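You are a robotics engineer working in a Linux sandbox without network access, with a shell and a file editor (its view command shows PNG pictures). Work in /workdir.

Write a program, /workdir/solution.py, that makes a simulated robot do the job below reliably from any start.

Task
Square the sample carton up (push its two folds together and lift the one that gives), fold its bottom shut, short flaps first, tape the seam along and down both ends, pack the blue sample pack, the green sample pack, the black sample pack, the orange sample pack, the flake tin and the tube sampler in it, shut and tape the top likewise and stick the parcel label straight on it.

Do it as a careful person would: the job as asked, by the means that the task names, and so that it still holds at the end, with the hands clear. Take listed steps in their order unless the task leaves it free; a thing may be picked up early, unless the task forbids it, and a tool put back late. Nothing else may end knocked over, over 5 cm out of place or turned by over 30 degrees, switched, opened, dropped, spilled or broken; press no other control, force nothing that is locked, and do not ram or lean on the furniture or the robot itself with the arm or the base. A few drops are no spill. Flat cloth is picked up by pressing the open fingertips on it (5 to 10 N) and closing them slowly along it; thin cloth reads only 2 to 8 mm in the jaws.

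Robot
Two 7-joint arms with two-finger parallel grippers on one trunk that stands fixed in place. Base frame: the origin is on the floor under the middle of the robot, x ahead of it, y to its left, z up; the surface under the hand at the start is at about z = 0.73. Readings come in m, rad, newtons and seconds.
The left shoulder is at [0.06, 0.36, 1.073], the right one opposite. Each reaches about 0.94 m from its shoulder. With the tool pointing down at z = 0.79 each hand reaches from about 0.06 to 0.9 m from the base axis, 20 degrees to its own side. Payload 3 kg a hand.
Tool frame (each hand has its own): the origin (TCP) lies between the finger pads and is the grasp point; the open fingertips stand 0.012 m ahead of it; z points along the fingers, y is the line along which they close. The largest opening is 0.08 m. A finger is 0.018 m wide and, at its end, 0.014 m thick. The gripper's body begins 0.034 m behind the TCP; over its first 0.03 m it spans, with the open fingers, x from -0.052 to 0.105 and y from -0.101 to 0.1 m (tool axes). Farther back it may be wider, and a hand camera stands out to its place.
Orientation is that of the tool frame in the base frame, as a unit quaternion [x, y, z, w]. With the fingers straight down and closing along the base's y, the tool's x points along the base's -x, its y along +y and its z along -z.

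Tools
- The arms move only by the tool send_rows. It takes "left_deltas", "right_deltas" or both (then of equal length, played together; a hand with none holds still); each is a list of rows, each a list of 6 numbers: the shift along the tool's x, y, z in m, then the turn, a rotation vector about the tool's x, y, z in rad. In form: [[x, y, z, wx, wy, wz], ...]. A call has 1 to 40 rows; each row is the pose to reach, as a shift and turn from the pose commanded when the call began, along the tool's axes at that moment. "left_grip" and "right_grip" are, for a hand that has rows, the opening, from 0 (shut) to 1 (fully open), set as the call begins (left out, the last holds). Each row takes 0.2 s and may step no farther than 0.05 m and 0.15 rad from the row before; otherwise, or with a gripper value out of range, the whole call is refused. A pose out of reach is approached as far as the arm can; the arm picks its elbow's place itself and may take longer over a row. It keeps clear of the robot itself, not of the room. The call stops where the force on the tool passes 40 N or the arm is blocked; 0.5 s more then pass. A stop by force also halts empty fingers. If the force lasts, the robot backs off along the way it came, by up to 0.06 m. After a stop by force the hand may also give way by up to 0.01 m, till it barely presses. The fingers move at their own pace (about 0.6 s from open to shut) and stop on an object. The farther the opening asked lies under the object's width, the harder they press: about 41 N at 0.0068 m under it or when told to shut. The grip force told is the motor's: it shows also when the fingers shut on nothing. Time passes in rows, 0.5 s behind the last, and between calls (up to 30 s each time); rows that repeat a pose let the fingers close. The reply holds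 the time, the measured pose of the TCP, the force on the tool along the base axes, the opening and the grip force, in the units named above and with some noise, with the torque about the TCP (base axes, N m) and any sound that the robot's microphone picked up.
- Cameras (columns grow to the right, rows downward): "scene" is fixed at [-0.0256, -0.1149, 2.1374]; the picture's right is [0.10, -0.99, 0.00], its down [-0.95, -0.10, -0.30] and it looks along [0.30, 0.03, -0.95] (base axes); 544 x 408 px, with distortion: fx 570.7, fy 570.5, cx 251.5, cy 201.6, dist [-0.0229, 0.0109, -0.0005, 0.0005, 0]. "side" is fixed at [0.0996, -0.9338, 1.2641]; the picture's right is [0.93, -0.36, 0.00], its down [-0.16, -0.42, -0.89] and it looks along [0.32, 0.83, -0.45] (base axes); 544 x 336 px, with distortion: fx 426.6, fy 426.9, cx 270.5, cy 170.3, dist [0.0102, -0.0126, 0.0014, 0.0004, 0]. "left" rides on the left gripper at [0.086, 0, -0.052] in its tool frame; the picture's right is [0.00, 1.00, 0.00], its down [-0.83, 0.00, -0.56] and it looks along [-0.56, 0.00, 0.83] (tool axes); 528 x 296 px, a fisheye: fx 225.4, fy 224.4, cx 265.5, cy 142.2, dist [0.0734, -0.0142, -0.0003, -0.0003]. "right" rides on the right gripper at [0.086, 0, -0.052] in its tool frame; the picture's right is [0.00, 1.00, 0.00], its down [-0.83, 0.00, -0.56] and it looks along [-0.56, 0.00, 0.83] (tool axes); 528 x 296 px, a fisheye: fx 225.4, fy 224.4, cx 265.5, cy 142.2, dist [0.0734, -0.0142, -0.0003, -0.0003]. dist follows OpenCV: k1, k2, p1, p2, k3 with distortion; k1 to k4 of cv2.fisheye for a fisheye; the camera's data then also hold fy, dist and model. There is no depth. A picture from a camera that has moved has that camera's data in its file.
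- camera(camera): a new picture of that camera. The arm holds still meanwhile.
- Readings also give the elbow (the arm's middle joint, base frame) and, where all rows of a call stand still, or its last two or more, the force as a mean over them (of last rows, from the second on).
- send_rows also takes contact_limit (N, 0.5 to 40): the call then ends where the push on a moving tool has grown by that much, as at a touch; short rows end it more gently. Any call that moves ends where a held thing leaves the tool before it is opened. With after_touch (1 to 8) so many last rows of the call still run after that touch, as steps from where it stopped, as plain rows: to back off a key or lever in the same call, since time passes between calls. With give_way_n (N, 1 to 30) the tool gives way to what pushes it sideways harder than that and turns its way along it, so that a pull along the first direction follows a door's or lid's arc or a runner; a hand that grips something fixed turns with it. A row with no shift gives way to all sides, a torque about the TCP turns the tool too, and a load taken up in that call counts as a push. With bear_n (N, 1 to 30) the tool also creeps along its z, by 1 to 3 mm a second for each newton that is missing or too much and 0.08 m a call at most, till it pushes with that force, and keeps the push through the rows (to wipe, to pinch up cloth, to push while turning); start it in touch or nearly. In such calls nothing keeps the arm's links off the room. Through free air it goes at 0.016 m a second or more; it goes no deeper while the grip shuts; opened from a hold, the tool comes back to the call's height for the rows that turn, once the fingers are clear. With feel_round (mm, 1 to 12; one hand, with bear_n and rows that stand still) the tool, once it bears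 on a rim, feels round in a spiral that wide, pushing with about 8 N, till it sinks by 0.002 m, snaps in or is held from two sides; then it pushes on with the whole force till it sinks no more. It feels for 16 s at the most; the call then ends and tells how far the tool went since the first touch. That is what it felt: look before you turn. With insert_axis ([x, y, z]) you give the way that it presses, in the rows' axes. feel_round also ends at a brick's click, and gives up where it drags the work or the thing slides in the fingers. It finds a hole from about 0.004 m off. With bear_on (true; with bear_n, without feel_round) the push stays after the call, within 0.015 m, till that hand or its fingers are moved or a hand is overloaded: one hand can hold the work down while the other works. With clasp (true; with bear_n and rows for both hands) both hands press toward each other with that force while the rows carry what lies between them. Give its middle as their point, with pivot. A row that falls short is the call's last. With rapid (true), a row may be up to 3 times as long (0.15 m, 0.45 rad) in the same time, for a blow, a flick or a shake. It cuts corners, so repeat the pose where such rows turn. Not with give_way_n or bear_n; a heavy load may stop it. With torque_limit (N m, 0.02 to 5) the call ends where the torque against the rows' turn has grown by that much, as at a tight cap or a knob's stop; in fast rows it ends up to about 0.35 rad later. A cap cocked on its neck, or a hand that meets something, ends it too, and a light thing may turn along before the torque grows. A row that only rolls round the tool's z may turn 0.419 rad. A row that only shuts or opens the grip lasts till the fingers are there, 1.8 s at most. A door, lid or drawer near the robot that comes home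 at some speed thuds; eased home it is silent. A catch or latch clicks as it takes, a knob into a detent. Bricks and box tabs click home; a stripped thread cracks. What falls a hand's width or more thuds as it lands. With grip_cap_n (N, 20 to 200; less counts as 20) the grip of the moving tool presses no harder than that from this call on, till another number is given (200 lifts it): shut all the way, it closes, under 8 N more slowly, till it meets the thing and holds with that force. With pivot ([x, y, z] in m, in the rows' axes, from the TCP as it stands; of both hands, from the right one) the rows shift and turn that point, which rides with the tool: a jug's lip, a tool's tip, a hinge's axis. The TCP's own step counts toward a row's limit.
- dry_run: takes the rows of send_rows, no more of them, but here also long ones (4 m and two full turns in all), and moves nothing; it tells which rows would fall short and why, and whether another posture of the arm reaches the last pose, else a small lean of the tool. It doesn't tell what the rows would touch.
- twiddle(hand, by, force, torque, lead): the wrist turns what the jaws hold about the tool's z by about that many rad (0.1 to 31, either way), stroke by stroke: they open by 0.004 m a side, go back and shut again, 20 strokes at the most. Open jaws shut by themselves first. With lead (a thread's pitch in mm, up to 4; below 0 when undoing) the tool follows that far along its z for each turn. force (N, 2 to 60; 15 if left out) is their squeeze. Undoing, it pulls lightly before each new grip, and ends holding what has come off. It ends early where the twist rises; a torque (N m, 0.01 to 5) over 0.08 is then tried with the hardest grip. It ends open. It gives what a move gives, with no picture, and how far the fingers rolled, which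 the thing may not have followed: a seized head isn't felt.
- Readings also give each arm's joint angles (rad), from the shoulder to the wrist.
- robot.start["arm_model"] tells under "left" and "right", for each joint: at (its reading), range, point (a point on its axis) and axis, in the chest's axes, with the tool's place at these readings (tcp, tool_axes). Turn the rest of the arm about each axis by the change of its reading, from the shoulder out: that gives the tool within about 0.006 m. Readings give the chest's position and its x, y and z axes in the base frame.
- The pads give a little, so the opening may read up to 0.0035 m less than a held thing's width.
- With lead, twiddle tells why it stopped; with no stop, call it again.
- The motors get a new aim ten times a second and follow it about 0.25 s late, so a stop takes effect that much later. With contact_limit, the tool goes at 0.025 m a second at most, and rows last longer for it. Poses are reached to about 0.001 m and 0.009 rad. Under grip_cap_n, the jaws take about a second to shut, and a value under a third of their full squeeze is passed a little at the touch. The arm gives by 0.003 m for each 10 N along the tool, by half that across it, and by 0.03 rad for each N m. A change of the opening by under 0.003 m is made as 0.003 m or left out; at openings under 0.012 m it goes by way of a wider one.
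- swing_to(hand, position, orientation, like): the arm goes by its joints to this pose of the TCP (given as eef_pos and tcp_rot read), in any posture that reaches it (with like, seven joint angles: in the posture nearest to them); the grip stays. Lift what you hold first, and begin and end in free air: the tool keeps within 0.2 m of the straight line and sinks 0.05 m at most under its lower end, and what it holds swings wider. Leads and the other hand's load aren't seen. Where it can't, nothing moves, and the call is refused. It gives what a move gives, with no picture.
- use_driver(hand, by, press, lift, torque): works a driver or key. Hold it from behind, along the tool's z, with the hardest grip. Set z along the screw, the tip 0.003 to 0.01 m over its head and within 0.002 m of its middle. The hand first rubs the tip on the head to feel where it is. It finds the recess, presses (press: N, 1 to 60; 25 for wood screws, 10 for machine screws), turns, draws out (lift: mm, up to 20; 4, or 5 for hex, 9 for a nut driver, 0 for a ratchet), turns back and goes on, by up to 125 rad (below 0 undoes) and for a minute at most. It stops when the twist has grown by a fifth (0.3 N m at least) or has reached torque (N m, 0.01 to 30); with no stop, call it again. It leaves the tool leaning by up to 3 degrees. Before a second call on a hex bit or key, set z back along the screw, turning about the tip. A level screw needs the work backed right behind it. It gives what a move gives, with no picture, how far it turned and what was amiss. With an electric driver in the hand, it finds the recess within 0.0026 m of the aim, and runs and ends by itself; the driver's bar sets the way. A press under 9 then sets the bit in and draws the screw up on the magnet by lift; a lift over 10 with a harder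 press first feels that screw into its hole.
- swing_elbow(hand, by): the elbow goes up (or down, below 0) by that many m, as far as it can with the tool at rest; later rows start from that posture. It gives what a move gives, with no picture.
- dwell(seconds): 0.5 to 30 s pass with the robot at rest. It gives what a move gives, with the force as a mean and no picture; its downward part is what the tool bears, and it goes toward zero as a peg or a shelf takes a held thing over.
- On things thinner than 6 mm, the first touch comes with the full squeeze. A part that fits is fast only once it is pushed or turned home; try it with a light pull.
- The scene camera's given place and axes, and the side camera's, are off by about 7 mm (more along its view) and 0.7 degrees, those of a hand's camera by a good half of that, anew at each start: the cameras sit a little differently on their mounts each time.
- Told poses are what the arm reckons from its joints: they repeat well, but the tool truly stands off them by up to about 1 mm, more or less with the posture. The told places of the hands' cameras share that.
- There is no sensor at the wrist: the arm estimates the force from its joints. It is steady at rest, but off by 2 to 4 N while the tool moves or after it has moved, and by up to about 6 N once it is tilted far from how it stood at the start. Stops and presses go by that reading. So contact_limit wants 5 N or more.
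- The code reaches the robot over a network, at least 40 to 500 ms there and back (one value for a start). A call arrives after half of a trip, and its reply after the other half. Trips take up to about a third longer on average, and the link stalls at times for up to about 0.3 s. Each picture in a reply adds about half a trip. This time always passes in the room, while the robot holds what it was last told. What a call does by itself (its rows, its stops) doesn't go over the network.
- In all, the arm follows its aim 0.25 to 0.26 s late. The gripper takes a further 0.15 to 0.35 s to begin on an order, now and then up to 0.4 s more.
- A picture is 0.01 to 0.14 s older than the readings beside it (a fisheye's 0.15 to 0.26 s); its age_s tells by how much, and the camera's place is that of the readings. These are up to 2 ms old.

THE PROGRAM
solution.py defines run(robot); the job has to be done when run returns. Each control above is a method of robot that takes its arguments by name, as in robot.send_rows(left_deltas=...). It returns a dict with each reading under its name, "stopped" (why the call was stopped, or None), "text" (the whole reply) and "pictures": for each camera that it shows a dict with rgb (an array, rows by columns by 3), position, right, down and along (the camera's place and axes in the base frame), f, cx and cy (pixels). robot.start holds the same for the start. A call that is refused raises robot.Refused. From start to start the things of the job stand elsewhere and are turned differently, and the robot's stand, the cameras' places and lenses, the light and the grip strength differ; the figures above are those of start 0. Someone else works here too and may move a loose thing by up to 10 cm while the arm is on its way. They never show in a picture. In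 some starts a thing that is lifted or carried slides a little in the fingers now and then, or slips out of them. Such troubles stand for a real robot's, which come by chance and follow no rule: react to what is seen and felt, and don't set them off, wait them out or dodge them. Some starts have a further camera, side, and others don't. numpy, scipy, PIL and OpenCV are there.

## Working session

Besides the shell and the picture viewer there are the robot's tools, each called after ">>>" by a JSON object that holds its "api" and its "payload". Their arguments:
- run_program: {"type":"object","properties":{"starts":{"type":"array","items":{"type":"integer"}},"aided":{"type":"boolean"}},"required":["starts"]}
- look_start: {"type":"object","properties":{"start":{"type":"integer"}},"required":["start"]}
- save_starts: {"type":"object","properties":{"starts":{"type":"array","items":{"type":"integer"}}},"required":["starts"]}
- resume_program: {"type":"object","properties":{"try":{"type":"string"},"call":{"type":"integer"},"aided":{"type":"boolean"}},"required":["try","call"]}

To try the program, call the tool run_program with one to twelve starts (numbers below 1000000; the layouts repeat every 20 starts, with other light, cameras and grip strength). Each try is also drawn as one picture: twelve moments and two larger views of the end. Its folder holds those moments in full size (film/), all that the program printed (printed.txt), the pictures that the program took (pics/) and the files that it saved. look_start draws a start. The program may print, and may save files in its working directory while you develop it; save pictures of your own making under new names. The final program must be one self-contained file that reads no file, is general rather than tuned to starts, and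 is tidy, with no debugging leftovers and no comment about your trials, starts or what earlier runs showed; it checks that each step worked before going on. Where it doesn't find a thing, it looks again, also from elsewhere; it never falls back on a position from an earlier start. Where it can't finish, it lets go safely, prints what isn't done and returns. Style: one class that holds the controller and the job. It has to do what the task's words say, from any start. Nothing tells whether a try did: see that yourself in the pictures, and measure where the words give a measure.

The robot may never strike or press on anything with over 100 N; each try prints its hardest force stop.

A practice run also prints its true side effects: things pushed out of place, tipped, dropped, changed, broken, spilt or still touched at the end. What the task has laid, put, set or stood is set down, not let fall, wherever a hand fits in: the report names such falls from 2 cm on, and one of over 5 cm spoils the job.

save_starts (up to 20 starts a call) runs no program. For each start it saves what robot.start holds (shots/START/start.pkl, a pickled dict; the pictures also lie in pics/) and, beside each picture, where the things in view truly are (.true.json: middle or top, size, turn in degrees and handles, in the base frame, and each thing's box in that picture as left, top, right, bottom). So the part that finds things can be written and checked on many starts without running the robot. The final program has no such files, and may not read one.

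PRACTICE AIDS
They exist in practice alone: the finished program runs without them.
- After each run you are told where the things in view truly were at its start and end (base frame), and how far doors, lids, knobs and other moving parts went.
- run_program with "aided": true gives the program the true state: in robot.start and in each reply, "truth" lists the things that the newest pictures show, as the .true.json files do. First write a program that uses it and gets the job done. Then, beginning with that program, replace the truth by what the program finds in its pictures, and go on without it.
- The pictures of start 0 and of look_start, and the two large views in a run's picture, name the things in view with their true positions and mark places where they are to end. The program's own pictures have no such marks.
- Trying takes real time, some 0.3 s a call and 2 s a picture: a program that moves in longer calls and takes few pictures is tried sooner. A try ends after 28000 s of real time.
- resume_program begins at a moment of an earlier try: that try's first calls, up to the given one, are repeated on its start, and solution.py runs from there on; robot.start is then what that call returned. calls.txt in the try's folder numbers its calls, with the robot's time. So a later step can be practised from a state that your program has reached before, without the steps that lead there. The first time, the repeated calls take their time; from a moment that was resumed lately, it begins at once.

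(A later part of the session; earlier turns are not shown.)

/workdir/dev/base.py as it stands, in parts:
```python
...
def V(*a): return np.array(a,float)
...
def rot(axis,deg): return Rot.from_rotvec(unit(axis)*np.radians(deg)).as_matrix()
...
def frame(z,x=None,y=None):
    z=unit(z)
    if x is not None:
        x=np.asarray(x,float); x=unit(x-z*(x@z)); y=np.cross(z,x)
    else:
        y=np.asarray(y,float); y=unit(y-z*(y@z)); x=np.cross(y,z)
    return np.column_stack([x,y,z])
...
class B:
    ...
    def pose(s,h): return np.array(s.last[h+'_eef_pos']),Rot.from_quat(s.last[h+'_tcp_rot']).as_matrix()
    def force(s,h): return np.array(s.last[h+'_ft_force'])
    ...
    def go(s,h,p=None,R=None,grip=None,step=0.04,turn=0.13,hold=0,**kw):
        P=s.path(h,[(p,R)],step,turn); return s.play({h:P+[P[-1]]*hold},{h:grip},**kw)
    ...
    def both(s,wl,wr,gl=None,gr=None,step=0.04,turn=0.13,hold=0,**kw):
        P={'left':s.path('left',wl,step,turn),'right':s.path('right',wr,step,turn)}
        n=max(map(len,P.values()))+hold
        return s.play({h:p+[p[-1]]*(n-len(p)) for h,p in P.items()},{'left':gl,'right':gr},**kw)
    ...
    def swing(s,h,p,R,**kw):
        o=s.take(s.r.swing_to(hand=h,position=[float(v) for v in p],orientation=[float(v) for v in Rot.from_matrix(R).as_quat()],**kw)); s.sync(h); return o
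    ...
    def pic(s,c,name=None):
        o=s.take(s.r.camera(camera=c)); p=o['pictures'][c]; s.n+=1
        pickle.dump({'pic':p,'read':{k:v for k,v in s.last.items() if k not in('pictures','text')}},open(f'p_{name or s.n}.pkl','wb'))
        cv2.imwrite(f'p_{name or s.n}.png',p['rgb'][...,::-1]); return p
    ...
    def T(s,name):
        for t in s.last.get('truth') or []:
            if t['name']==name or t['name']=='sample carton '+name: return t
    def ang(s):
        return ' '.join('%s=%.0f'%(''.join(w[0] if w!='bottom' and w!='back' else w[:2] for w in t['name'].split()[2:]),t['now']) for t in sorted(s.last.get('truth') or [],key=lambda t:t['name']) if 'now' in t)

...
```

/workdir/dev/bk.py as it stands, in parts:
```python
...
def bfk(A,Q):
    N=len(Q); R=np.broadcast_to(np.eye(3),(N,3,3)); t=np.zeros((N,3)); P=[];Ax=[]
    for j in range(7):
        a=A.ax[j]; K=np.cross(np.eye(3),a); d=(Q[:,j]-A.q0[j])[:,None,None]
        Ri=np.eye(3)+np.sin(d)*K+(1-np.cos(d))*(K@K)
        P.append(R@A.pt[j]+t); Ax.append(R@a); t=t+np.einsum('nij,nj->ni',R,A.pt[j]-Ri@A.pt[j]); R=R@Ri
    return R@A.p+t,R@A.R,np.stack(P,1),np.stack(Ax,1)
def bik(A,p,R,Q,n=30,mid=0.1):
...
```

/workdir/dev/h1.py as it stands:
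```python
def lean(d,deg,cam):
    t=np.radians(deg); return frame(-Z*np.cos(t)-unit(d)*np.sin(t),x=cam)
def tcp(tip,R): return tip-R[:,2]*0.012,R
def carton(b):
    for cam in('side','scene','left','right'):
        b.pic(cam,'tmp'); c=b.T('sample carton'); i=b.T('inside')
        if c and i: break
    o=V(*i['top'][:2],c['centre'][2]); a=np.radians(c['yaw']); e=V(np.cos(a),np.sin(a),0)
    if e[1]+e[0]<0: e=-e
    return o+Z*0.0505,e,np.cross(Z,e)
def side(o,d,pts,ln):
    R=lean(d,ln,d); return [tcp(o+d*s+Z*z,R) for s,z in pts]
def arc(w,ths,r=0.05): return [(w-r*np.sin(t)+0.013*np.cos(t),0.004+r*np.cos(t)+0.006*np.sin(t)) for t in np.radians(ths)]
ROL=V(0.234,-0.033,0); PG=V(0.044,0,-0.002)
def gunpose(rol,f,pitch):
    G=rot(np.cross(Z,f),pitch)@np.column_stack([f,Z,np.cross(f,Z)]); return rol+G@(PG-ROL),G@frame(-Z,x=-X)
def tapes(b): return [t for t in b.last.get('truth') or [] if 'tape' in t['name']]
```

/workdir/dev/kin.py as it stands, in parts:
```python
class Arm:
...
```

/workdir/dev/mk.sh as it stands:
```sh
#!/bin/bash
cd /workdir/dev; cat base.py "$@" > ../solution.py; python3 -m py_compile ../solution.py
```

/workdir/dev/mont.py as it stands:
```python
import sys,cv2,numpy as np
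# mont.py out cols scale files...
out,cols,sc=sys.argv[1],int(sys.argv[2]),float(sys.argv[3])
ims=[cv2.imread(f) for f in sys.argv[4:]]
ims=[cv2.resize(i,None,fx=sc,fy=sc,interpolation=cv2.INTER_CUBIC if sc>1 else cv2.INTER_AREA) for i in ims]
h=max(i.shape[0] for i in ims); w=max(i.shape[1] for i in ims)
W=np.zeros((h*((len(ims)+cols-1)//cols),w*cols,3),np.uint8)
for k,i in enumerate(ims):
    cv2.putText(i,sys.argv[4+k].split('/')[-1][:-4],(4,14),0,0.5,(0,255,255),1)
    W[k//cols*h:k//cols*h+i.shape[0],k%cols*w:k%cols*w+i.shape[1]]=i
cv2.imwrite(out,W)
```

>>> {"api": "resume_program", "payload": {"try": "030_start6", "call": 62, "aided": true}}

```text
start 6: the program ran to its end; ended at 100 s after 10 calls; force stops 5, the hardest at 56 N; side effects: none; picture: runs/035_start6/film.png
truly, at the start (base frame, m): sample carton middle [0.462, -0.043, 0.732], turned -86.0 degrees; sample pack middle [0.351, 0.16, 0.752], turned 0.0 degrees; sample carton inside top [0.417, -0.046, 0.813], turned -86.0 degrees; sample pack middle [0.439, 0.16, 0.752], turned 0.0 degrees; sample pack middle [0.527, 0.16, 0.752], turned 0.0 degrees; sample pack middle [0.615, 0.16, 0.752], turned 0.0 degrees; flake tin middle [0.402, 0.282, 0.753], turned -90.0 degrees; tube sampler middle [0.552, 0.282, 0.757], turned -90.0 degrees; parcel label middle [0.527, -0.57, 0.805], turned -89.0 degrees; sample board middle [0.482, 0.212, 0.735], turned -90.0 degrees; sample carton back top flap middle [0.564, -0.196, 0.741], turned to 0.1 degrees (shut 90.0, open 0.0); sample carton back wall middle [0.473, -0.202, 0.741], turned to 178.0 degrees (shut 90.0, open 0.0); red tape gun middle [0.509, -0.404, 0.759], turned -8.0 degrees; sample carton right wall middle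 [0.475, -0.237, 0.735], turned to 2.0 degrees (shut 90.0, open 0.0); muslin middle [0.663, 0.44, 0.752], its own corners [[0.67, 0.476, 0.731], [0.763, 0.472, 0.75], [0.599, 0.44, 0.772], [0.529, 0.456, 0.735]], 20% lying open; sample carton back bottom flap middle [0.382, -0.209, 0.741], turned to 0.1 degrees (shut 90.0, open 0.0)
truly, at the end (base frame, m): sample carton middle [0.428, -0.003, 0.732], turned -83.0 degrees; sample pack middle [0.355, 0.185, 0.752], turned 4.0 degrees; sample carton inside top [0.384, -0.008, 0.813], turned -83.0 degrees; sample pack middle [0.443, 0.207, 0.752], turned 0.0 degrees; sample pack middle [0.527, 0.198, 0.752], turned 3.0 degrees; sample pack middle [0.614, 0.199, 0.752], turned 2.0 degrees; flake tin middle [0.397, 0.31, 0.753], turned -85.0 degrees; tube sampler middle [0.547, 0.318, 0.757], turned -88.0 degrees; parcel label middle [0.527, -0.57, 0.805], turned -89.0 degrees; sample carton left top flap middle [0.508, 0.062, 0.785], turned to 0.8 degrees (shut 90.0, open 0.0); sample carton left wall middle [0.421, 0.051, 0.785], turned to 38.8 degrees (shut 90.0, open 0.0); sample carton back wall middle [0.444, -0.126, 0.836], turned to 141.2 degrees (shut 90.0, open 0.0); sample carton right wall middle [0.45, -0.18, 0.782], turned to 38.8 degrees (shut 90.0, open 0.0); sample carton back top flap middle [0.534, -0.115, 0.835], turned to 1.4 degrees (shut 90.0, open 0.0); sample carton right top flap middle [0.537, -0.169, 0.782], turned to -1.5 degrees (shut 90.0, open 0.0); sample carton left bottom flap middle [0.334, 0.04, 0.785], turned to 0.1 degrees (shut 90.0, open 0.0)
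truly, parts that move: sample carton back top flap turns from 90 (shut) to 0 (open) degrees: 0.1 at the start, 0.1 to 4.1 on the way, 1.4 at the end; sample carton back wall turns from 90 (shut) to 0 (open) degrees: 178 at the start, 45 to 178 on the way, 141.2 at the end; sample carton right wall turns from 90 (shut) to 0 (open) degrees: 2 at the start, 2 to 135.1 on the way, 38.8 at the end; sample carton back bottom flap turns from 90 (shut) to 0 (open) degrees: 0.1 at the start, 0.1 to 0.1 on the way, 0.1 at the end; sample carton left wall turns from 90 (shut) to 0 (open) degrees: 2 at the start, 2 to 111.6 on the way, 38.8 at the end; sample carton right bottom flap turns from 90 (shut) to 0 (open) degrees: -0.1 at the start, -0.1 to 0.5 on the way, 0.4 at the end; sample carton left bottom flap turns from 90 (shut) to 0 (open) degrees: 0.1 at the start, 0.1 to 0.1 on the way, 0.1 at the end; sample carton left top flap turns from 90 (shut) to 0 (open) degrees: 0.1 at the start, -5.9 to 0.8 on the way, 0.8 at the end
{'name': 'sample carton', 'centre': [0.459, -0.103, 0.732], 'size': [0.23, 0.101, 0.004], 'yaw': -87.0, 'tilt': 0, 'foot_top_z': [0.73, 0.733]} babof=0 batf=0 baw=87 rbof=0 rtf=-0 rw=93
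pre pL [-0.145   0.001   0.0201] pR [0.1446 0.0004 0.0193] FL [ 1.1  1.6 -0.6] FR [0.7 1.4 0.3] 
near pL [-0.1356  0.0006  0.0201] pR [0.1351 0.0005 0.0197] FL [ 1.   1.7 -1.8] FR [0.9 0.1 1.1] 
clasp pL [-0.1339  0.0006  0.0197] pR [0.1325 0.0006 0.0191] FL [-9.4  0.2 -0.5] FR [10.3 -0.8  0.3] 
turned pL [-0.1153  0.0219  0.0806] pR [0.1167 0.0204 0.08  ] FL [-5.2  3.2  2.6] FR [14.6 -2.   2.7] 
{'name': 'sample carton', 'centre': [0.42, 0.011, 0.807], 'size': [0.23, 0.101, 0.004], 'yaw': -85.0, 'tilt': 29, 'foot_top_z': [0.75, 0.864]} batf=4 baw=158 ftf=6 ltf=-4 lw=22 rtf=-2 rw=22
taken
down pL [-0.1175  0.0176  0.0481] pR [0.118  0.0183 0.0484] FL [-3.2  2.2  1.5] FR [12.7 -1.4  3.1] 
{'name': 'sample carton', 'centre': [0.428, -0.003, 0.732], 'size': [0.23, 0.101, 0.004], 'yaw': -83.0, 'tilt': 0, 'foot_top_z': [0.73, 0.733]} {'name': 'sample carton inside', 'top': [0.384, -0.008, 0.813], 'size': [0.218, 0.148], 'yaw': -83.0} batf=1 baw=141 lbof=0 ltf=1 lw=39 rtf=-2 rw=39
```

View /workdir/runs/035_start6/film.png

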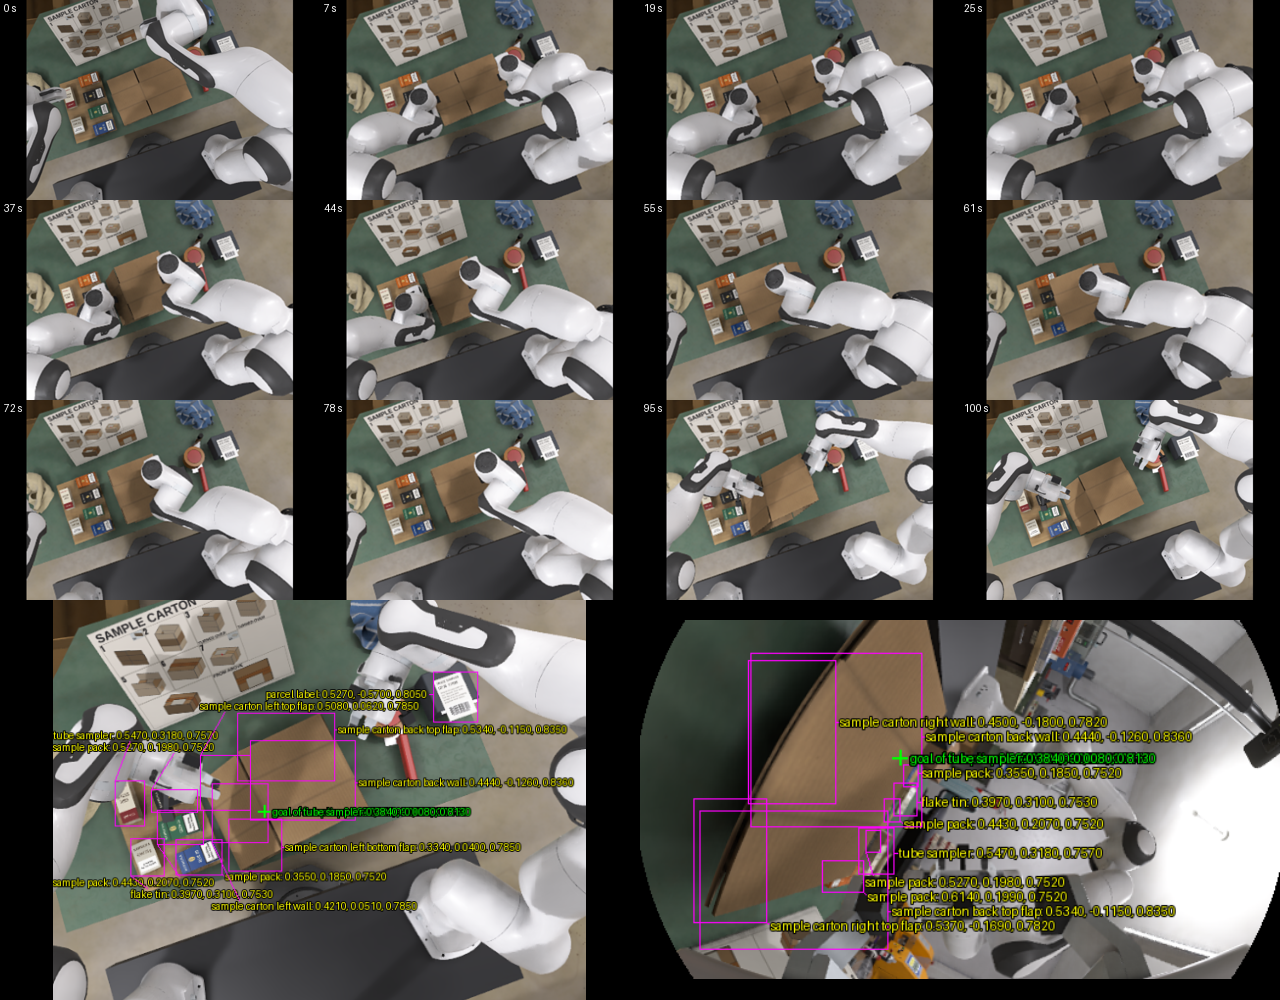

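```bash
cd /workdir/dev; cat > e29.py <<'E'
def run(robot):
    b=B(robot)
    o,e,n=carton(b); print(o,e,b.ang()); E=np.c_[e,n,Z]; W=V(*o[:2],0.73)
    def st(tag): print(tag,'pL',(b.pose('left')[0]-W)@E,'pR',(b.pose('right')[0]-W)@E,'FL',(b.force('left')@E).round(1),'FR',(b.force('right')@E).round(1),b.last['stopped'] or '')
    def hand(sg,gap,c,th=-60):
        r=rot(n,th)@Z; R=frame(-(sg*n+r),x=sg*n)
        return c+sg*n*(0.0833+0.015+gap),R
    def two(args,**kw): return b.both([hand(1,*a) for a in args],[hand(-1,*a) for a in args],**kw)
    for k,(z0,off,zm,z1) in enumerate(((0.131,V(0,0,0),0.185,0.1183),(0.1183,-e*0.015+Z*0.02,0.185,0.0575))):
        c=W+Z*z0
        if k==0:
            b.swing('left',*hand(1,0.05,c+Z*0.15)); b.swing('right',*hand(-1,0.05,c+Z*0.15))
        two([(0.04,c+off+Z*0.03),(0.012,c+off)],gl=0.7,gr=0.7,hold=1)
        two([(0.002,c+off)],step=0.004,hold=1); st('near')
        b.both([(None,None)],[(None,None)],hold=8,bear_n=8,clasp=True); st('clasp')
        H={h:b.cmd[h] for h in('left','right')}
        def carry(way,**kw): return b.both(*[[(p+Q@(H[h][0]-c),Q@H[h][1]) for p,Q in way] for h in('left','right')],**kw)
        way=[(c+Z*0.01,np.eye(3))]
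        for t in range(6,91,6):
            Q=rot(n,t); hz=(0.054,0.131) if k==0 else (0.1183,0.1183); he=(0.1183,0.1183) if k==0 else (0.131,0.0575)
            low=min((Q@(e*a+Z*z))[2] for a in(-he[0],he[1]) for z in(hz[0],-hz[1]))
            way.append((W+Z*(0.012-low),Q))
        carry(way,hold=1,bear_n=8,clasp=True); st('turned')
        b.pic('side',f's{k}'); print(b.T('sample carton'),b.ang())
        carry([(W+Z*z1,rot(n,90))],step=0.005,hold=2,bear_n=8,clasp=True); st('down')
        b.both([(b.cmd['left'][0]+n*0.015,None)],[(b.cmd['right'][0]-n*0.015,None)],step=0.005)
        b.both([(b.cmd['left'][0]+n*0.03+Z*0.04,None)],[(b.cmd['right'][0]-n*0.03+Z*0.04,None)])
        b.pic('side',f't{k}'); print(b.T('sample carton'),b.T('inside'),b.ang()); print(b.last['left_joint angles'],b.last['right_joint angles'])
E
./mk.sh h1.py e29.py
```

```text
(no output)
```

>>> {"api": "resume_program", "payload": {"try": "030_start6", "call": 327, "aided": true}}

```text
start 6: the program ran to its end; ended at 712 s after 21 calls; force stops 1, the hardest at 41 N; side effects: none; picture: runs/036_start6/film.png
truly, at the start (base frame, m): sample carton middle [0.462, -0.043, 0.732], turned -86.0 degrees; sample pack middle [0.351, 0.16, 0.752], turned 0.0 degrees; sample carton inside top [0.417, -0.046, 0.813], turned -86.0 degrees; sample pack middle [0.439, 0.16, 0.752], turned 0.0 degrees; sample pack middle [0.527, 0.16, 0.752], turned 0.0 degrees; sample pack middle [0.615, 0.16, 0.752], turned 0.0 degrees; flake tin middle [0.402, 0.282, 0.753], turned -90.0 degrees; tube sampler middle [0.552, 0.282, 0.757], turned -90.0 degrees; parcel label middle [0.527, -0.57, 0.805], turned -89.0 degrees; sample board middle [0.482, 0.212, 0.735], turned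 -90.0 degrees; sample carton back top flap middle [0.564, -0.196, 0.741], turned to 0.1 degrees (shut 90.0, open 0.0); sample carton back wall middle [0.473, -0.202, 0.741], turned to 178.0 degrees (shut 90.0, open 0.0); red tape gun middle [0.509, -0.404, 0.759], turned -8.0 degrees; sample carton right wall middle [0.475, -0.237, 0.735], turned to 2.0 degrees (shut 90.0, open 0.0); muslin middle [0.663, 0.44, 0.752], its own corners [[0.67, 0.476, 0.731], [0.763, 0.472, 0.75], [0.599, 0.44, 0.772], [0.529, 0.456, 0.735]], 20% lying open; sample carton back bottom flap middle [0.382, -0.209, 0.741], turned to 0.1 degrees (shut 90.0, open 0.0)
truly, at the end (base frame, m): sample carton middle [0.395, -0.067, 0.861], turned -131.0 degrees; sample pack middle [0.353, 0.168, 0.752], turned 2.0 degrees; sample carton inside top [0.457, -0.12, 0.906], turned -131.0 degrees; sample pack middle [0.443, 0.187, 0.752], turned -2.0 degrees; sample pack middle [0.528, 0.175, 0.752], turned 1.0 degrees; sample pack middle [0.616, 0.175, 0.752], turned 1.0 degrees; flake tin middle [0.401, 0.292, 0.753], turned -88.0 degrees; tube sampler middle [0.551, 0.296, 0.757], turned -89.0 degrees; parcel label middle [0.527, -0.57, 0.805], turned -89.0 degrees; sample carton back wall middle [0.518, -0.174, 0.861], turned to 90.3 degrees (shut 90.0, open 0.0); sample carton front top flap middle [0.396, -0.067, 0.77], turned to 1.0 degrees (shut 90.0, open 0.0); sample carton back top flap middle [0.518, -0.174, 0.77], turned to 0.7 degrees (shut 90.0, open 0.0); sample carton front bottom flap middle [0.426, -0.093, 0.912], turned to 90.2 degrees (shut 90.0, open 0.0); sample carton back bottom flap middle [0.488, -0.148, 0.913], turned to 89.4 degrees (shut 90.0, open 0.0); sample carton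 left bottom flap middle [0.506, -0.063, 0.908], turned to 90.0 degrees (shut 90.0, open 0.0); sample carton left wall middle [0.533, -0.032, 0.861], turned to 89.7 degrees (shut 90.0, open 0.0)
truly, parts that move: sample carton back top flap turns from 90 (shut) to 0 (open) degrees: 0.1 at the start, 0.1 to 1.5 on the way, 0.7 at the end; sample carton back wall turns from 90 (shut) to 0 (open) degrees: 178 at the start, 90.3 to 178 on the way, 90.3 at the end; sample carton right wall turns from 90 (shut) to 0 (open) degrees: 2 at the start, 2 to 89.7 on the way, 89.7 at the end; sample carton back bottom flap turns from 90 (shut) to 0 (open) degrees: 0.1 at the start, 0.1 to 89.5 on the way, 89.4 at the end; sample carton left bottom flap turns from 90 (shut) to 0 (open) degrees: 90 at the start, 90 to 90 on the way, 90 at the end; sample carton left wall turns from 90 (shut) to 0 (open) degrees: 89.7 at the start, 89.7 to 89.7 on the way, 89.7 at the end; sample carton front bottom flap turns from 90 (shut) to 0 (open) degrees: 90.3 at the start, 90.2 to 90.3 on the way, 90.2 at the end; sample carton right bottom flap turns from 90 (shut) to 0 (open) degrees: 90 at the start, 90 to 90 on the way, 90 at the end
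[ 0.456  -0.124   0.9115] [ 0.6561  0.7547 -0.    ] fbof=90 lbof=90 lw=90
near pL [-0.0008  0.1006  0.1314] pR [ 0.0003 -0.1002  0.1307] FL [-0.5 -1.5 -0.2] FR [-1.4  0.7  1. ] 
clasp pL [-0.0011  0.0973  0.1303] pR [-0.0011 -0.0992  0.131 ] FL [ 0.   7.7 -1. ] FR [-2.1 -8.4  0.6] 
   ! stopped in row 14 (left hand): the force on the tool passed its limit at 41 N (the readings are from after the stop); the commanded pose is now the measured one
turned pL [-0.0021  0.0956  0.186 ] pR [ 0.0006 -0.1004  0.1828] FL [ 0.6  1.9 -0.5] FR [-3.  -3.8  5.9] stopped in row 14 (left hand): the force on the tool passed its limit at 41 N (the readings are from after the stop); the commanded pose is now the measured one
{'name': 'sample carton', 'centre': [0.396, -0.072, 0.861], 'size': [0.23, 0.101, 0.004], 'yaw': -131.0, 'tilt': 90, 'foot_top_z': [0.811, 0.912]} babof=90 batf=1 baw=90 fbof=90 ftf=-0 lbof=90 rbof=90
down pL [-0.0015  0.0966  0.1195] pR [-0.0001 -0.0996  0.119 ] FL [-0.6  7.1 -0.3] FR [-3.1 -8.2  0.7] 
{'name': 'sample carton', 'centre': [0.394, -0.072, 0.861], 'size': [0.23, 0.101, 0.004], 'yaw': -131.0, 'tilt': 90, 'foot_top_z': [0.811, 0.912]} {'name': 'sample carton inside', 'top': [0.456, -0.125, 0.906], 'size': [0.218, 0.148], 'yaw': -131.0} babof=89 batf=1 baw=90 fbof=90 ftf=-0 lbof=90 rbof=90
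[-0.834, 1.361, 1.29, 2.571, -2.545, 0.565, 1.805] [-0.284, 0.761, 0.539, 1.599, 0.049, 1.688, -1.941]
near pL [-0.0153  0.0993  0.137 ] pR [-0.0159 -0.0971  0.138 ] FL [-0.2  4.6 -0.2] FR [-1.3 -4.4  0.8] 
clasp pL [-0.0154  0.0988  0.1372] pR [-0.0163 -0.0976  0.1375] FL [-0.8  7.6  0. ] FR [-1.5 -8.7  0.9] 
turned pL [0.0193 0.0981 0.0853] pR [ 0.0201 -0.0981  0.0866] FL [0.2 5.4 0.2] FR [-2.3 -6.9  1.6] 
{'name': 'sample carton', 'centre': [0.397, -0.067, 0.861], 'size': [0.23, 0.101, 0.004], 'yaw': -132.0, 'tilt': 90, 'foot_top_z': [0.811, 0.912]} babof=89 batf=0 baw=90 fbof=90 ftf=0 lbof=90 ltf=0
down pL [0.0184 0.0994 0.0729] pR [ 0.0188 -0.0964  0.0738] FL [ 0.3  6.5 -1.3] FR [-3.7 -7.7  1.3] 
{'name': 'sample carton', 'centre': [0.395, -0.067, 0.861], 'size': [0.23, 0.101, 0.004], 'yaw': -131.0, 'tilt': 90, 'foot_top_z': [0.811, 0.912]} {'name': 'sample carton inside', 'top': [0.457, -0.12, 0.906], 'size': [0.218, 0.148], 'yaw': -131.0} babof=89 batf=1 baw=90 fbof=90 ftf=1 lbof=90 lw=90
[-0.857, 1.442, 1.175, 2.532, -2.649, 0.562, 1.761] [-0.264, 0.899, 0.562, 1.515, -0.009, 1.649, -1.902]
```

```bash
cd /workdir; ls runs/036_start6/film | tr '\n' ' '; tail -22 runs/036_start6/calls.txt | tr '\n' ';'; python3 dev/mont.py v/a.png 2 1 runs/036_start6/p_s0.png runs/036_start6/p_t0.png runs/036_start6/p_s1.png runs/036_start6/p_t1.png
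```

```text
00_672s.png 01_672s.png 02_672s.png 03_708s.png 04_708s.png 05_708s.png 06_708s.png 07_708s.png 08_708s.png 09_712s.png 10_712s.png 11_712s.png 327 671.9 s camera;328 672.0 s camera;329 674.3 s swing_to;330 678.5 s swing_to;331 682.7 s send_rows;332 684.1 s send_rows;333 686.5 s send_rows;334 689.7 s send_rows;335 689.7 s camera;336 693.6 s send_rows;337 694.8 s send_rows;338 695.9 s send_rows;339 696.0 s camera;340 699.8 s send_rows;341 701.2 s send_rows;342 703.5 s send_rows;343 707.5 s send_rows;344 707.6 s camera;345 709.2 s send_rows;346 710.6 s send_rows;347 711.6 s send_rows;348 711.7 s camera;
```

View /workdir/v/a.png

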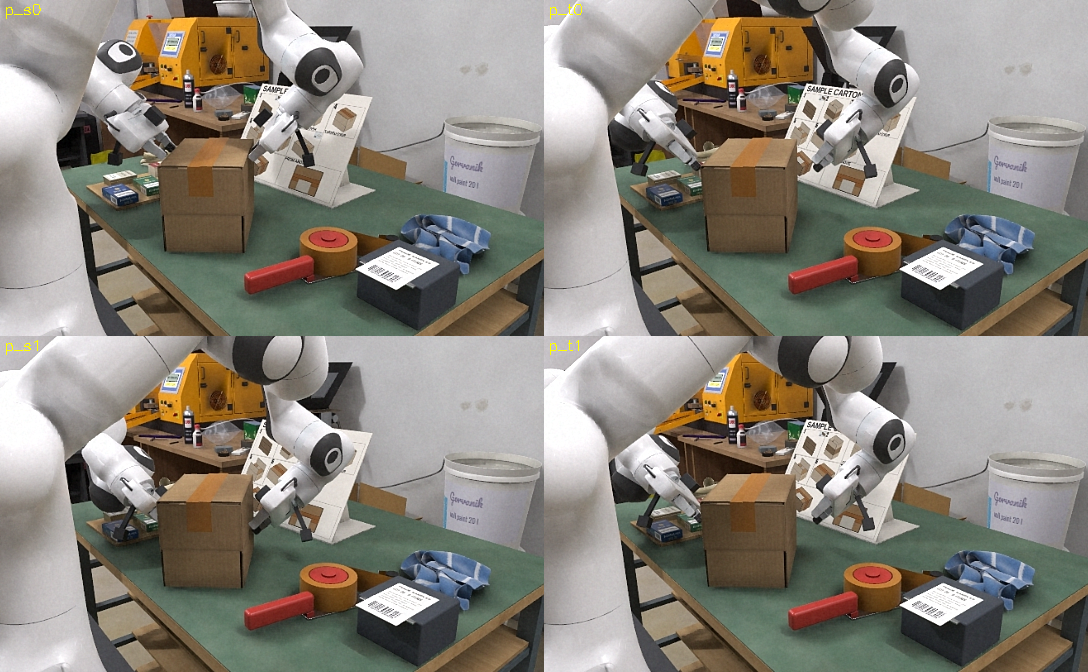

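```bash
cd /workdir/dev
cat > h2.py <<'E'
def posture(b,h,p,R):
    A=b.A[h]; rng=np.random.default_rng(0); q=np.array(b.last[h+'_joint angles'])
    Q=A.lo+(A.hi-A.lo)*rng.uniform(0.15,0.85,(40,7)); Q[:,0]=rng.uniform(-1.5,1.5,40); Q[:,1]=rng.uniform(-0.8,1.0,40); Q[:,2]*=0.6; Q[0]=q
    Q,e,m=bik(A,p,R,Q,n=50); J=bfk(A,Q)[2]
    sc=np.minimum(m.min(1),0.4)+3*np.minimum(J[:,3,2]-1.25,0)-0.03*np.abs(Q-q).sum(1)-100*(e>1e-3)
    return Q[sc.argmax()]
def swing(b,h,p,R):
    if not hasattr(b,'A'): b.A={k:Arm(b.r.start['arm_model'][k],np.array(b.r.start['chest position'])) for k in('left','right')}
    return b.swing(h,p,R,like=[float(v) for v in posture(b,h,p,R)])
E
sed -n 2,18p bk.py > bk0.py; tail -3 bk0.py
cat > e30.py <<'E'
def run(robot):
    b=B(robot)
    o,e,n=carton(b); print(o,e,b.ang()); E=np.c_[e,n,Z]; W=V(*o[:2],0.73)
    def st(tag): print(tag,'pL',(b.pose('left')[0]-W)@E,'pR',(b.pose('right')[0]-W)@E,'FL',(b.force('left')@E).round(1),'FR',(b.force('right')@E).round(1),b.last['stopped'] or '')
    def hand(sg,gap,c,be,th=0):
        r=rot(n,th)@Z; be=np.radians(be); R=frame(-(sg*n*np.cos(be)+r*np.sin(be)),x=sg*n*np.sin(be)-r*np.cos(be))
        return c+sg*n*(0.0833+0.012*np.cos(be)+0.009*np.sin(be)+gap),R
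    def two(args,**kw): return b.both([hand(1,*a) for a in args],[hand(-1,*a) for a in args],**kw)
    c=W+Z*0.155
    swing(b,'left',*hand(1,0.05,c+Z*0.15,45)); swing(b,'right',*hand(-1,0.05,c+Z*0.15,45))
    for be,g,F in ((45,0.7,18),(45,0.0,8),(25,0.7,8),(10,0.7,8),(0,0.7,8)):
        two([(0.02,c,be)],gl=g,gr=g,hold=1)
        two([(0.002,c,be)],step=0.004,hold=1)
        b.both([(None,None)],[(None,None)],hold=8,bear_n=F,clasp=True)
        p={h:b.cmd[h][0] for h in('left','right')}
        b.both([(p['left']+Z*0.015,None)],[(p['right']+Z*0.015,None)],step=0.004,hold=2,bear_n=F,clasp=True); st((be,g,F))
        b.pic('side'); print(b.T('sample carton')['centre'])
        b.both([(p['left'],None)],[(p['right'],None)],step=0.004,hold=1,bear_n=F,clasp=True)
        two([(0.02,c,be)],step=0.005)
E
./mk.sh h1.py kin.py bk0.py h2.py e30.py
```

```text
        dq=np.einsum('nij,nj->ni',Ji,e-np.einsum('nij,nj->ni',J,g))+g
        Q=np.clip(Q+dq*np.minimum(1,0.3/(np.abs(dq).max(1,keepdims=True)+1e-9)),A.lo,A.hi)
    return Q,np.linalg.norm(e,axis=1),np.minimum(Q-A.lo,A.hi-Q)
```

>>> {"api": "resume_program", "payload": {"try": "030_start6", "call": 327, "aided": true}}

```text
start 6: the program crashed; ended at 702 s after 18 calls; force stops 0; side effects: none; picture: runs/037_start6/film.png
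truly, at the start (base frame, m): sample carton middle [0.462, -0.043, 0.732], turned -86.0 degrees; sample pack middle [0.351, 0.16, 0.752], turned 0.0 degrees; sample carton inside top [0.417, -0.046, 0.813], turned -86.0 degrees; sample pack middle [0.439, 0.16, 0.752], turned 0.0 degrees; sample pack middle [0.527, 0.16, 0.752], turned 0.0 degrees; sample pack middle [0.615, 0.16, 0.752], turned 0.0 degrees; flake tin middle [0.402, 0.282, 0.753], turned -90.0 degrees; tube sampler middle [0.552, 0.282, 0.757], turned -90.0 degrees; parcel label middle [0.527, -0.57, 0.805], turned -89.0 degrees; sample board middle [0.482, 0.212, 0.735], turned -90.0 degrees; sample carton back top flap middle [0.564, -0.196, 0.741], turned to 0.1 degrees (shut 90.0, open 0.0); sample carton back wall middle [0.473, -0.202, 0.741], turned to 178.0 degrees (shut 90.0, open 0.0); red tape gun middle [0.509, -0.404, 0.759], turned -8.0 degrees; sample carton right wall middle [0.475, -0.237, 0.735], turned to 2.0 degrees (shut 90.0, open 0.0); muslin middle [0.663, 0.44, 0.752], its own corners [[0.67, 0.476, 0.731], [0.763, 0.472, 0.75], [0.599, 0.44, 0.772], [0.529, 0.456, 0.735]], 20% lying open; sample carton back bottom flap middle [0.382, -0.209, 0.741], turned to 0.1 degrees (shut 90.0, open 0.0)
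truly, at the end (base frame, m): sample carton middle [0.393, -0.069, 0.861], turned -131.0 degrees; sample pack middle [0.353, 0.168, 0.752], turned 2.0 degrees; sample carton inside top [0.454, -0.123, 0.906], turned -131.0 degrees; sample pack middle [0.443, 0.187, 0.752], turned -2.0 degrees; sample pack middle [0.528, 0.175, 0.752], turned 1.0 degrees; sample pack middle [0.616, 0.175, 0.752], turned 1.0 degrees; flake tin middle [0.401, 0.292, 0.753], turned -88.0 degrees; tube sampler middle [0.551, 0.296, 0.757], turned -89.0 degrees; parcel label middle [0.527, -0.57, 0.805], turned -89.0 degrees; sample carton back wall middle [0.516, -0.177, 0.861], turned to 90.3 degrees (shut 90.0, open 0.0); sample carton front bottom flap middle [0.423, -0.096, 0.912], turned to 90.3 degrees (shut 90.0, open 0.0); sample carton back bottom flap middle [0.485, -0.15, 0.913], turned to 89.4 degrees (shut 90.0, open 0.0); sample carton back top flap middle [0.516, -0.176, 0.77], turned to 0.9 degrees (shut 90.0, open 0.0); sample carton front top flap middle [0.393, -0.069, 0.77], turned to 0.1 degrees (shut 90.0, open 0.0); sample carton left bottom flap middle [0.504, -0.065, 0.908], turned to 90.0 degrees (shut 90.0, open 0.0); sample carton right bottom flap middle [0.405, -0.181, 0.908], turned to 90.0 degrees (shut 90.0, open 0.0)
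truly, parts that move: sample carton back top flap turns from 90 (shut) to 0 (open) degrees: 0.1 at the start, 0.1 to 1 on the way, 0.9 at the end; sample carton back wall turns from 90 (shut) to 0 (open) degrees: 178 at the start, 90.3 to 178 on the way, 90.3 at the end; sample carton right wall turns from 90 (shut) to 0 (open) degrees: 2 at the start, 2 to 89.7 on the way, 89.7 at the end; sample carton back bottom flap turns from 90 (shut) to 0 (open) degrees: 0.1 at the start, 0.1 to 89.5 on the way, 89.4 at the end; sample carton left bottom flap turns from 90 (shut) to 0 (open) degrees: 90 at the start, 90 to 90 on the way, 90 at the end; sample carton left wall turns from 90 (shut) to 0 (open) degrees: 89.7 at the start, 89.7 to 89.7 on the way, 89.7 at the end; sample carton front bottom flap turns from 90 (shut) to 0 (open) degrees: 90.3 at the start, 90.3 to 90.3 on the way, 90.3 at the end; sample carton right bottom flap turns from 90 (shut) to 0 (open) degrees: 90 at the start, 90 to 90 on the way, 90 at the end
[ 0.456  -0.124   0.9115] [ 0.6561  0.7547 -0.    ] fbof=90 lbof=90 lw=90
(45, 0.7, 18) pL [-0.0004  0.0961  0.1693] pR [-0.0018 -0.0996  0.1712] FL [-0.4 17.2 -1.6] FR [ -2.1 -20.5   1.5] 
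[0.396, -0.072, 0.861]
(45, 0.0, 8) pL [-0.0003  0.0991  0.1697] pR [ 0.0013 -0.0971  0.1685] FL [-0.5  7.6 -2. ] FR [-2.1 -9.1 -1. ] 
[0.394, -0.07, 0.861]
   ! left hand out of reach, approached as far as the arm can: row 2 (row 2: the arm would meet the robot's body; short by 0.0 m and 0.052 rad)
Traceback (most recent call last):
  File "solution.py", line 177, in run
    two([(0.02,c,be)],gl=g,gr=g,hold=1)
    ~~~^^^^^^^^^^^^^^^^^^^^^^^^^^^^^^^^
  File "solution.py", line 173, in two
    def two(args,**kw): return b.both([hand(1,*a) for a in args],[hand(-1,*a) for a in args],**kw)
                               ~~~~~~^^^^^^^^^^^^^^^^^^^^^^^^^^^^^^^^^^^^^^^^^^^^^^^^^^^^^^^^^^^^^
  File "solution.py", line 68, in both
    return s.play({h:p+[p[-1]]*(n-len(p)) for h,p in P.items()},{'left':gl,'right':gr},**kw)
           ~~~~~~^^^^^^^^^^^^^^^^^^^^^^^^^^^^^^^^^^^^^^^^^^^^^^^^^^^^^^^^^^^^^^^^^^^^^^^^^^^
  File "solution.py", line 53, in play
    raise RuntimeError('short '+o['text'][-300:])
RuntimeError: short ght_elbow: [0.304, -0.3781, 1.2892]
left joints allow a turn about the tool's z of: [0.0, -3.84]
right joints allow a turn about the tool's z of: [4.887, -1.92]
chest position: [-0.0, 0.0001, 1.0731]
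chest axes: [[1.0, 0.0, 0.0], [0.0, 1.0, 0.0], [0.0, 0.0, 1.0]]
stops so far: 8, the hardest at 56 N
```

```bash
cd /workdir/dev; cat > e31.py <<'E'
def run(robot):
    b=B(robot)
    o,e,n=carton(b); E=np.c_[e,n,Z]; o=o-e*0.085-n*0.03
    swing(b,'right',o+Z*0.1,frame(-Z,x=-e))
    for name,g,R in (('flat open',0.4,frame(-Z,x=-e)),('flat shut',0,frame(-Z,x=-e)),('y5',0.4,rot(n,5)@frame(-Z,x=-e)),('y20',0.4,rot(n,-20)@frame(-Z,x=-e)),('x20 shut',0,rot(e,20)@frame(-Z,x=-e)),('x50 shut',0,rot(e,50)@frame(-Z,x=-e))):
        b.go('right',o+Z*0.035,R,grip=g); b.go('right',o+Z*0.02,step=0.005,hold=2); f0=b.force('right')
        b.go('right',o,step=0.004,contact_limit=8); b.go('right',b.cmd['right'][0]-Z*0.003,hold=2); f1=b.force('right')-f0
        b.pic('side'); c0=V(*b.T('sample carton')['centre'])
        b.go('right',b.cmd['right'][0]+e*0.01,step=0.002,hold=0); f2=b.force('right')-f0
        b.pic('side'); c1=V(*b.T('sample carton')['centre']); o=o+(c1-c0)
        print(name,'z',round(b.pose('right')[0][2]-o[2],4),(f1@E).round(1),(f2@E).round(1),'moved',(c1-c0)@E)
        b.go('right',b.cmd['right'][0]+Z*0.02)
E
./mk.sh h1.py kin.py bk0.py h2.py e31.py
```

```text
(no output)
```

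>>> {"api": "resume_program", "payload": {"try": "030_start6", "call": 327, "aided": true}}

```text
start 6: the program ran to its end; ended at 723 s after 50 calls; force stops 0; side effects: none; picture: runs/038_start6/film.png
truly, at the start (base frame, m): sample carton middle [0.462, -0.043, 0.732], turned -86.0 degrees; sample pack middle [0.351, 0.16, 0.752], turned 0.0 degrees; sample carton inside top [0.417, -0.046, 0.813], turned -86.0 degrees; sample pack middle [0.439, 0.16, 0.752], turned 0.0 degrees; sample pack middle [0.527, 0.16, 0.752], turned 0.0 degrees; sample pack middle [0.615, 0.16, 0.752], turned 0.0 degrees; flake tin middle [0.402, 0.282, 0.753], turned -90.0 degrees; tube sampler middle [0.552, 0.282, 0.757], turned -90.0 degrees; parcel label middle [0.527, -0.57, 0.805], turned -89.0 degrees; sample board middle [0.482, 0.212, 0.735], turned -90.0 degrees; sample carton back top flap middle [0.564, -0.196, 0.741], turned to 0.1 degrees (shut 90.0, open 0.0); sample carton back wall middle [0.473, -0.202, 0.741], turned to 178.0 degrees (shut 90.0, open 0.0); red tape gun middle [0.509, -0.404, 0.759], turned -8.0 degrees; sample carton right wall middle [0.475, -0.237, 0.735], turned to 2.0 degrees (shut 90.0, open 0.0); muslin middle [0.663, 0.44, 0.752], its own corners [[0.67, 0.476, 0.731], [0.763, 0.472, 0.75], [0.599, 0.44, 0.772], [0.529, 0.456, 0.735]], 20% lying open; sample carton back bottom flap middle [0.382, -0.209, 0.741], turned to 0.1 degrees (shut 90.0, open 0.0)
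truly, at the end (base frame, m): sample carton middle [0.432, -0.031, 0.861], turned -130.0 degrees; sample pack middle [0.353, 0.168, 0.752], turned 2.0 degrees; sample carton inside top [0.494, -0.084, 0.906], turned -130.0 degrees; sample pack middle [0.443, 0.187, 0.752], turned -2.0 degrees; sample pack middle [0.528, 0.175, 0.752], turned 1.0 degrees; sample pack middle [0.616, 0.175, 0.752], turned 1.0 degrees; flake tin middle [0.401, 0.292, 0.753], turned -88.0 degrees; tube sampler middle [0.551, 0.296, 0.757], turned -89.0 degrees; parcel label middle [0.527, -0.57, 0.805], turned -89.0 degrees; sample carton right bottom flap middle [0.445, -0.142, 0.908], turned to 89.9 degrees (shut 90.0, open 0.0); sample carton back bottom flap middle [0.525, -0.111, 0.912], turned to 89.7 degrees (shut 90.0, open 0.0); sample carton right wall middle [0.418, -0.173, 0.861], turned to 89.7 degrees (shut 90.0, open 0.0); sample carton front bottom flap middle [0.463, -0.057, 0.912], turned to 90.2 degrees (shut 90.0, open 0.0); sample carton back wall middle [0.556, -0.137, 0.861], turned to 90.3 degrees (shut 90.0, open 0.0); sample carton left bottom flap middle [0.543, -0.026, 0.908], turned to 89.9 degrees (shut 90.0, open 0.0); sample carton right top flap middle [0.418, -0.173, 0.774], turned to -0.0 degrees (shut 90.0, open 0.0)
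truly, parts that move: sample carton back top flap turns from 90 (shut) to 0 (open) degrees: 0.1 at the start, 0.1 to 0.1 on the way, 0.1 at the end; sample carton back wall turns from 90 (shut) to 0 (open) degrees: 178 at the start, 90.3 to 178 on the way, 90.3 at the end; sample carton right wall turns from 90 (shut) to 0 (open) degrees: 2 at the start, 2 to 89.7 on the way, 89.7 at the end; sample carton back bottom flap turns from 90 (shut) to 0 (open) degrees: 0.1 at the start, 0.1 to 89.7 on the way, 89.7 at the end; sample carton left bottom flap turns from 90 (shut) to 0 (open) degrees: 90 at the start, 89.9 to 90 on the way, 89.9 at the end; sample carton left wall turns from 90 (shut) to 0 (open) degrees: 89.7 at the start, 89.7 to 89.7 on the way, 89.7 at the end; sample carton front bottom flap turns from 90 (shut) to 0 (open) degrees: 90.3 at the start, 90.2 to 90.3 on the way, 90.2 at the end; sample carton right bottom flap turns from 90 (shut) to 0 (open) degrees: 90 at the start, 89.9 to 90 on the way, 89.9 at the end
   ! stopped in row 3 (right hand): the force on the tool changed by as much as was asked; the commanded pose now lies on the row's line, as far along as the tool got
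flat open z 0.0152 [-0.7  0.5  8.2] [-2.4 -0.1  8.3] moved [ 0.0085 -0.0006  0.    ]
   ! stopped in row 3 (right hand): the force on the tool changed by as much as was asked; the commanded pose now lies on the row's line, as far along as the tool got
flat shut z 0.015 [-2.9  0.9  8.2] [-5.2  0.1  8.3] moved [0.0092 0.0001 0.    ]
   ! stopped in row 3 (right hand): the force on the tool changed by as much as was asked; the commanded pose now lies on the row's line, as far along as the tool got
y5 z 0.0154 [-1.7 -1.3  7.2] [-4.1 -1.2 10.1] moved [ 0.0099 -0.0007  0.    ]
   ! stopped in row 3 (right hand): the force on the tool changed by as much as was asked; the commanded pose now lies on the row's line, as far along as the tool got
y20 z 0.0168 [-2.2 -0.7  7.1] [-3.6 -0.2  7.8] moved [0.0092 0.0001 0.    ]
   ! stopped in row 3 (right hand): the force on the tool changed by as much as was asked; the commanded pose now lies on the row's line, as far along as the tool got
x20 shut z 0.0176 [-1.1  0.2  7.6] [-3.3  1.2 11.6] moved [0.0092 0.0001 0.    ]
   ! stopped in row 3 (right hand): the force on the tool changed by as much as was asked; the commanded pose now lies on the row's line, as far along as the tool got
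x50 shut z 0.0193 [-4.2 -0.9  8. ] [-3.8 -0.4  8. ] moved [ 0.0085 -0.0006  0.    ]
```

```bash
cd /workdir/dev; cat > e32.py <<'E'
def run(robot):
    b=B(robot)
    o,e,n=carton(b); E=np.c_[e,n,Z]; W=V(*o[:2],0.73)
    def st(tag):
        b.pic('side'); c=b.T('sample carton')
        print(tag,'pL',(b.pose('left')[0]-W)@E,'pR',(b.pose('right')[0]-W)@E,'FL',(b.force('left')@E).round(1),'FR',(b.force('right')@E).round(1),((V(*c['centre'])-W)@E).round(3),c['tilt'])
    def hand(sg,gap,c,be,th=30):
        r=rot(n,th)@Z; be=np.radians(be); R=frame(-(sg*n*np.cos(be)+r*np.sin(be)),x=sg*n*np.sin(be)-r*np.cos(be))
        return c+sg*n*(0.0833+0.012*np.cos(be)+0.009*np.sin(be)+gap),R
    def two(args,**kw): return b.both([hand(1,*a) for a in args],[hand(-1,*a) for a in args],**kw)
    c=W+Z*0.15
    swing(b,'left',*hand(1,0.05,c+Z*0.15,45)); swing(b,'right',*hand(-1,0.05,c+Z*0.15,45))
    for be in (45,30):
        two([(0.02,c,be)],gl=0.7,gr=0.7,hold=1)
        two([(0.002,c,be),(-0.002,c,be)],step=0.004,hold=2); st('sq')
        two([(-0.002,c+e*0.01,be)],step=0.002,hold=2); st('e')
        two([(-0.002,c+e*0.01+Z*0.015,be)],step=0.002,hold=2); st('z')
        two([(-0.002,c,be)],step=0.002,hold=2); st('back')
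        two([(0.02,c,be)],step=0.005)
E
./mk.sh h1.py kin.py bk0.py h2.py e32.py
```

```text
(no output)
```

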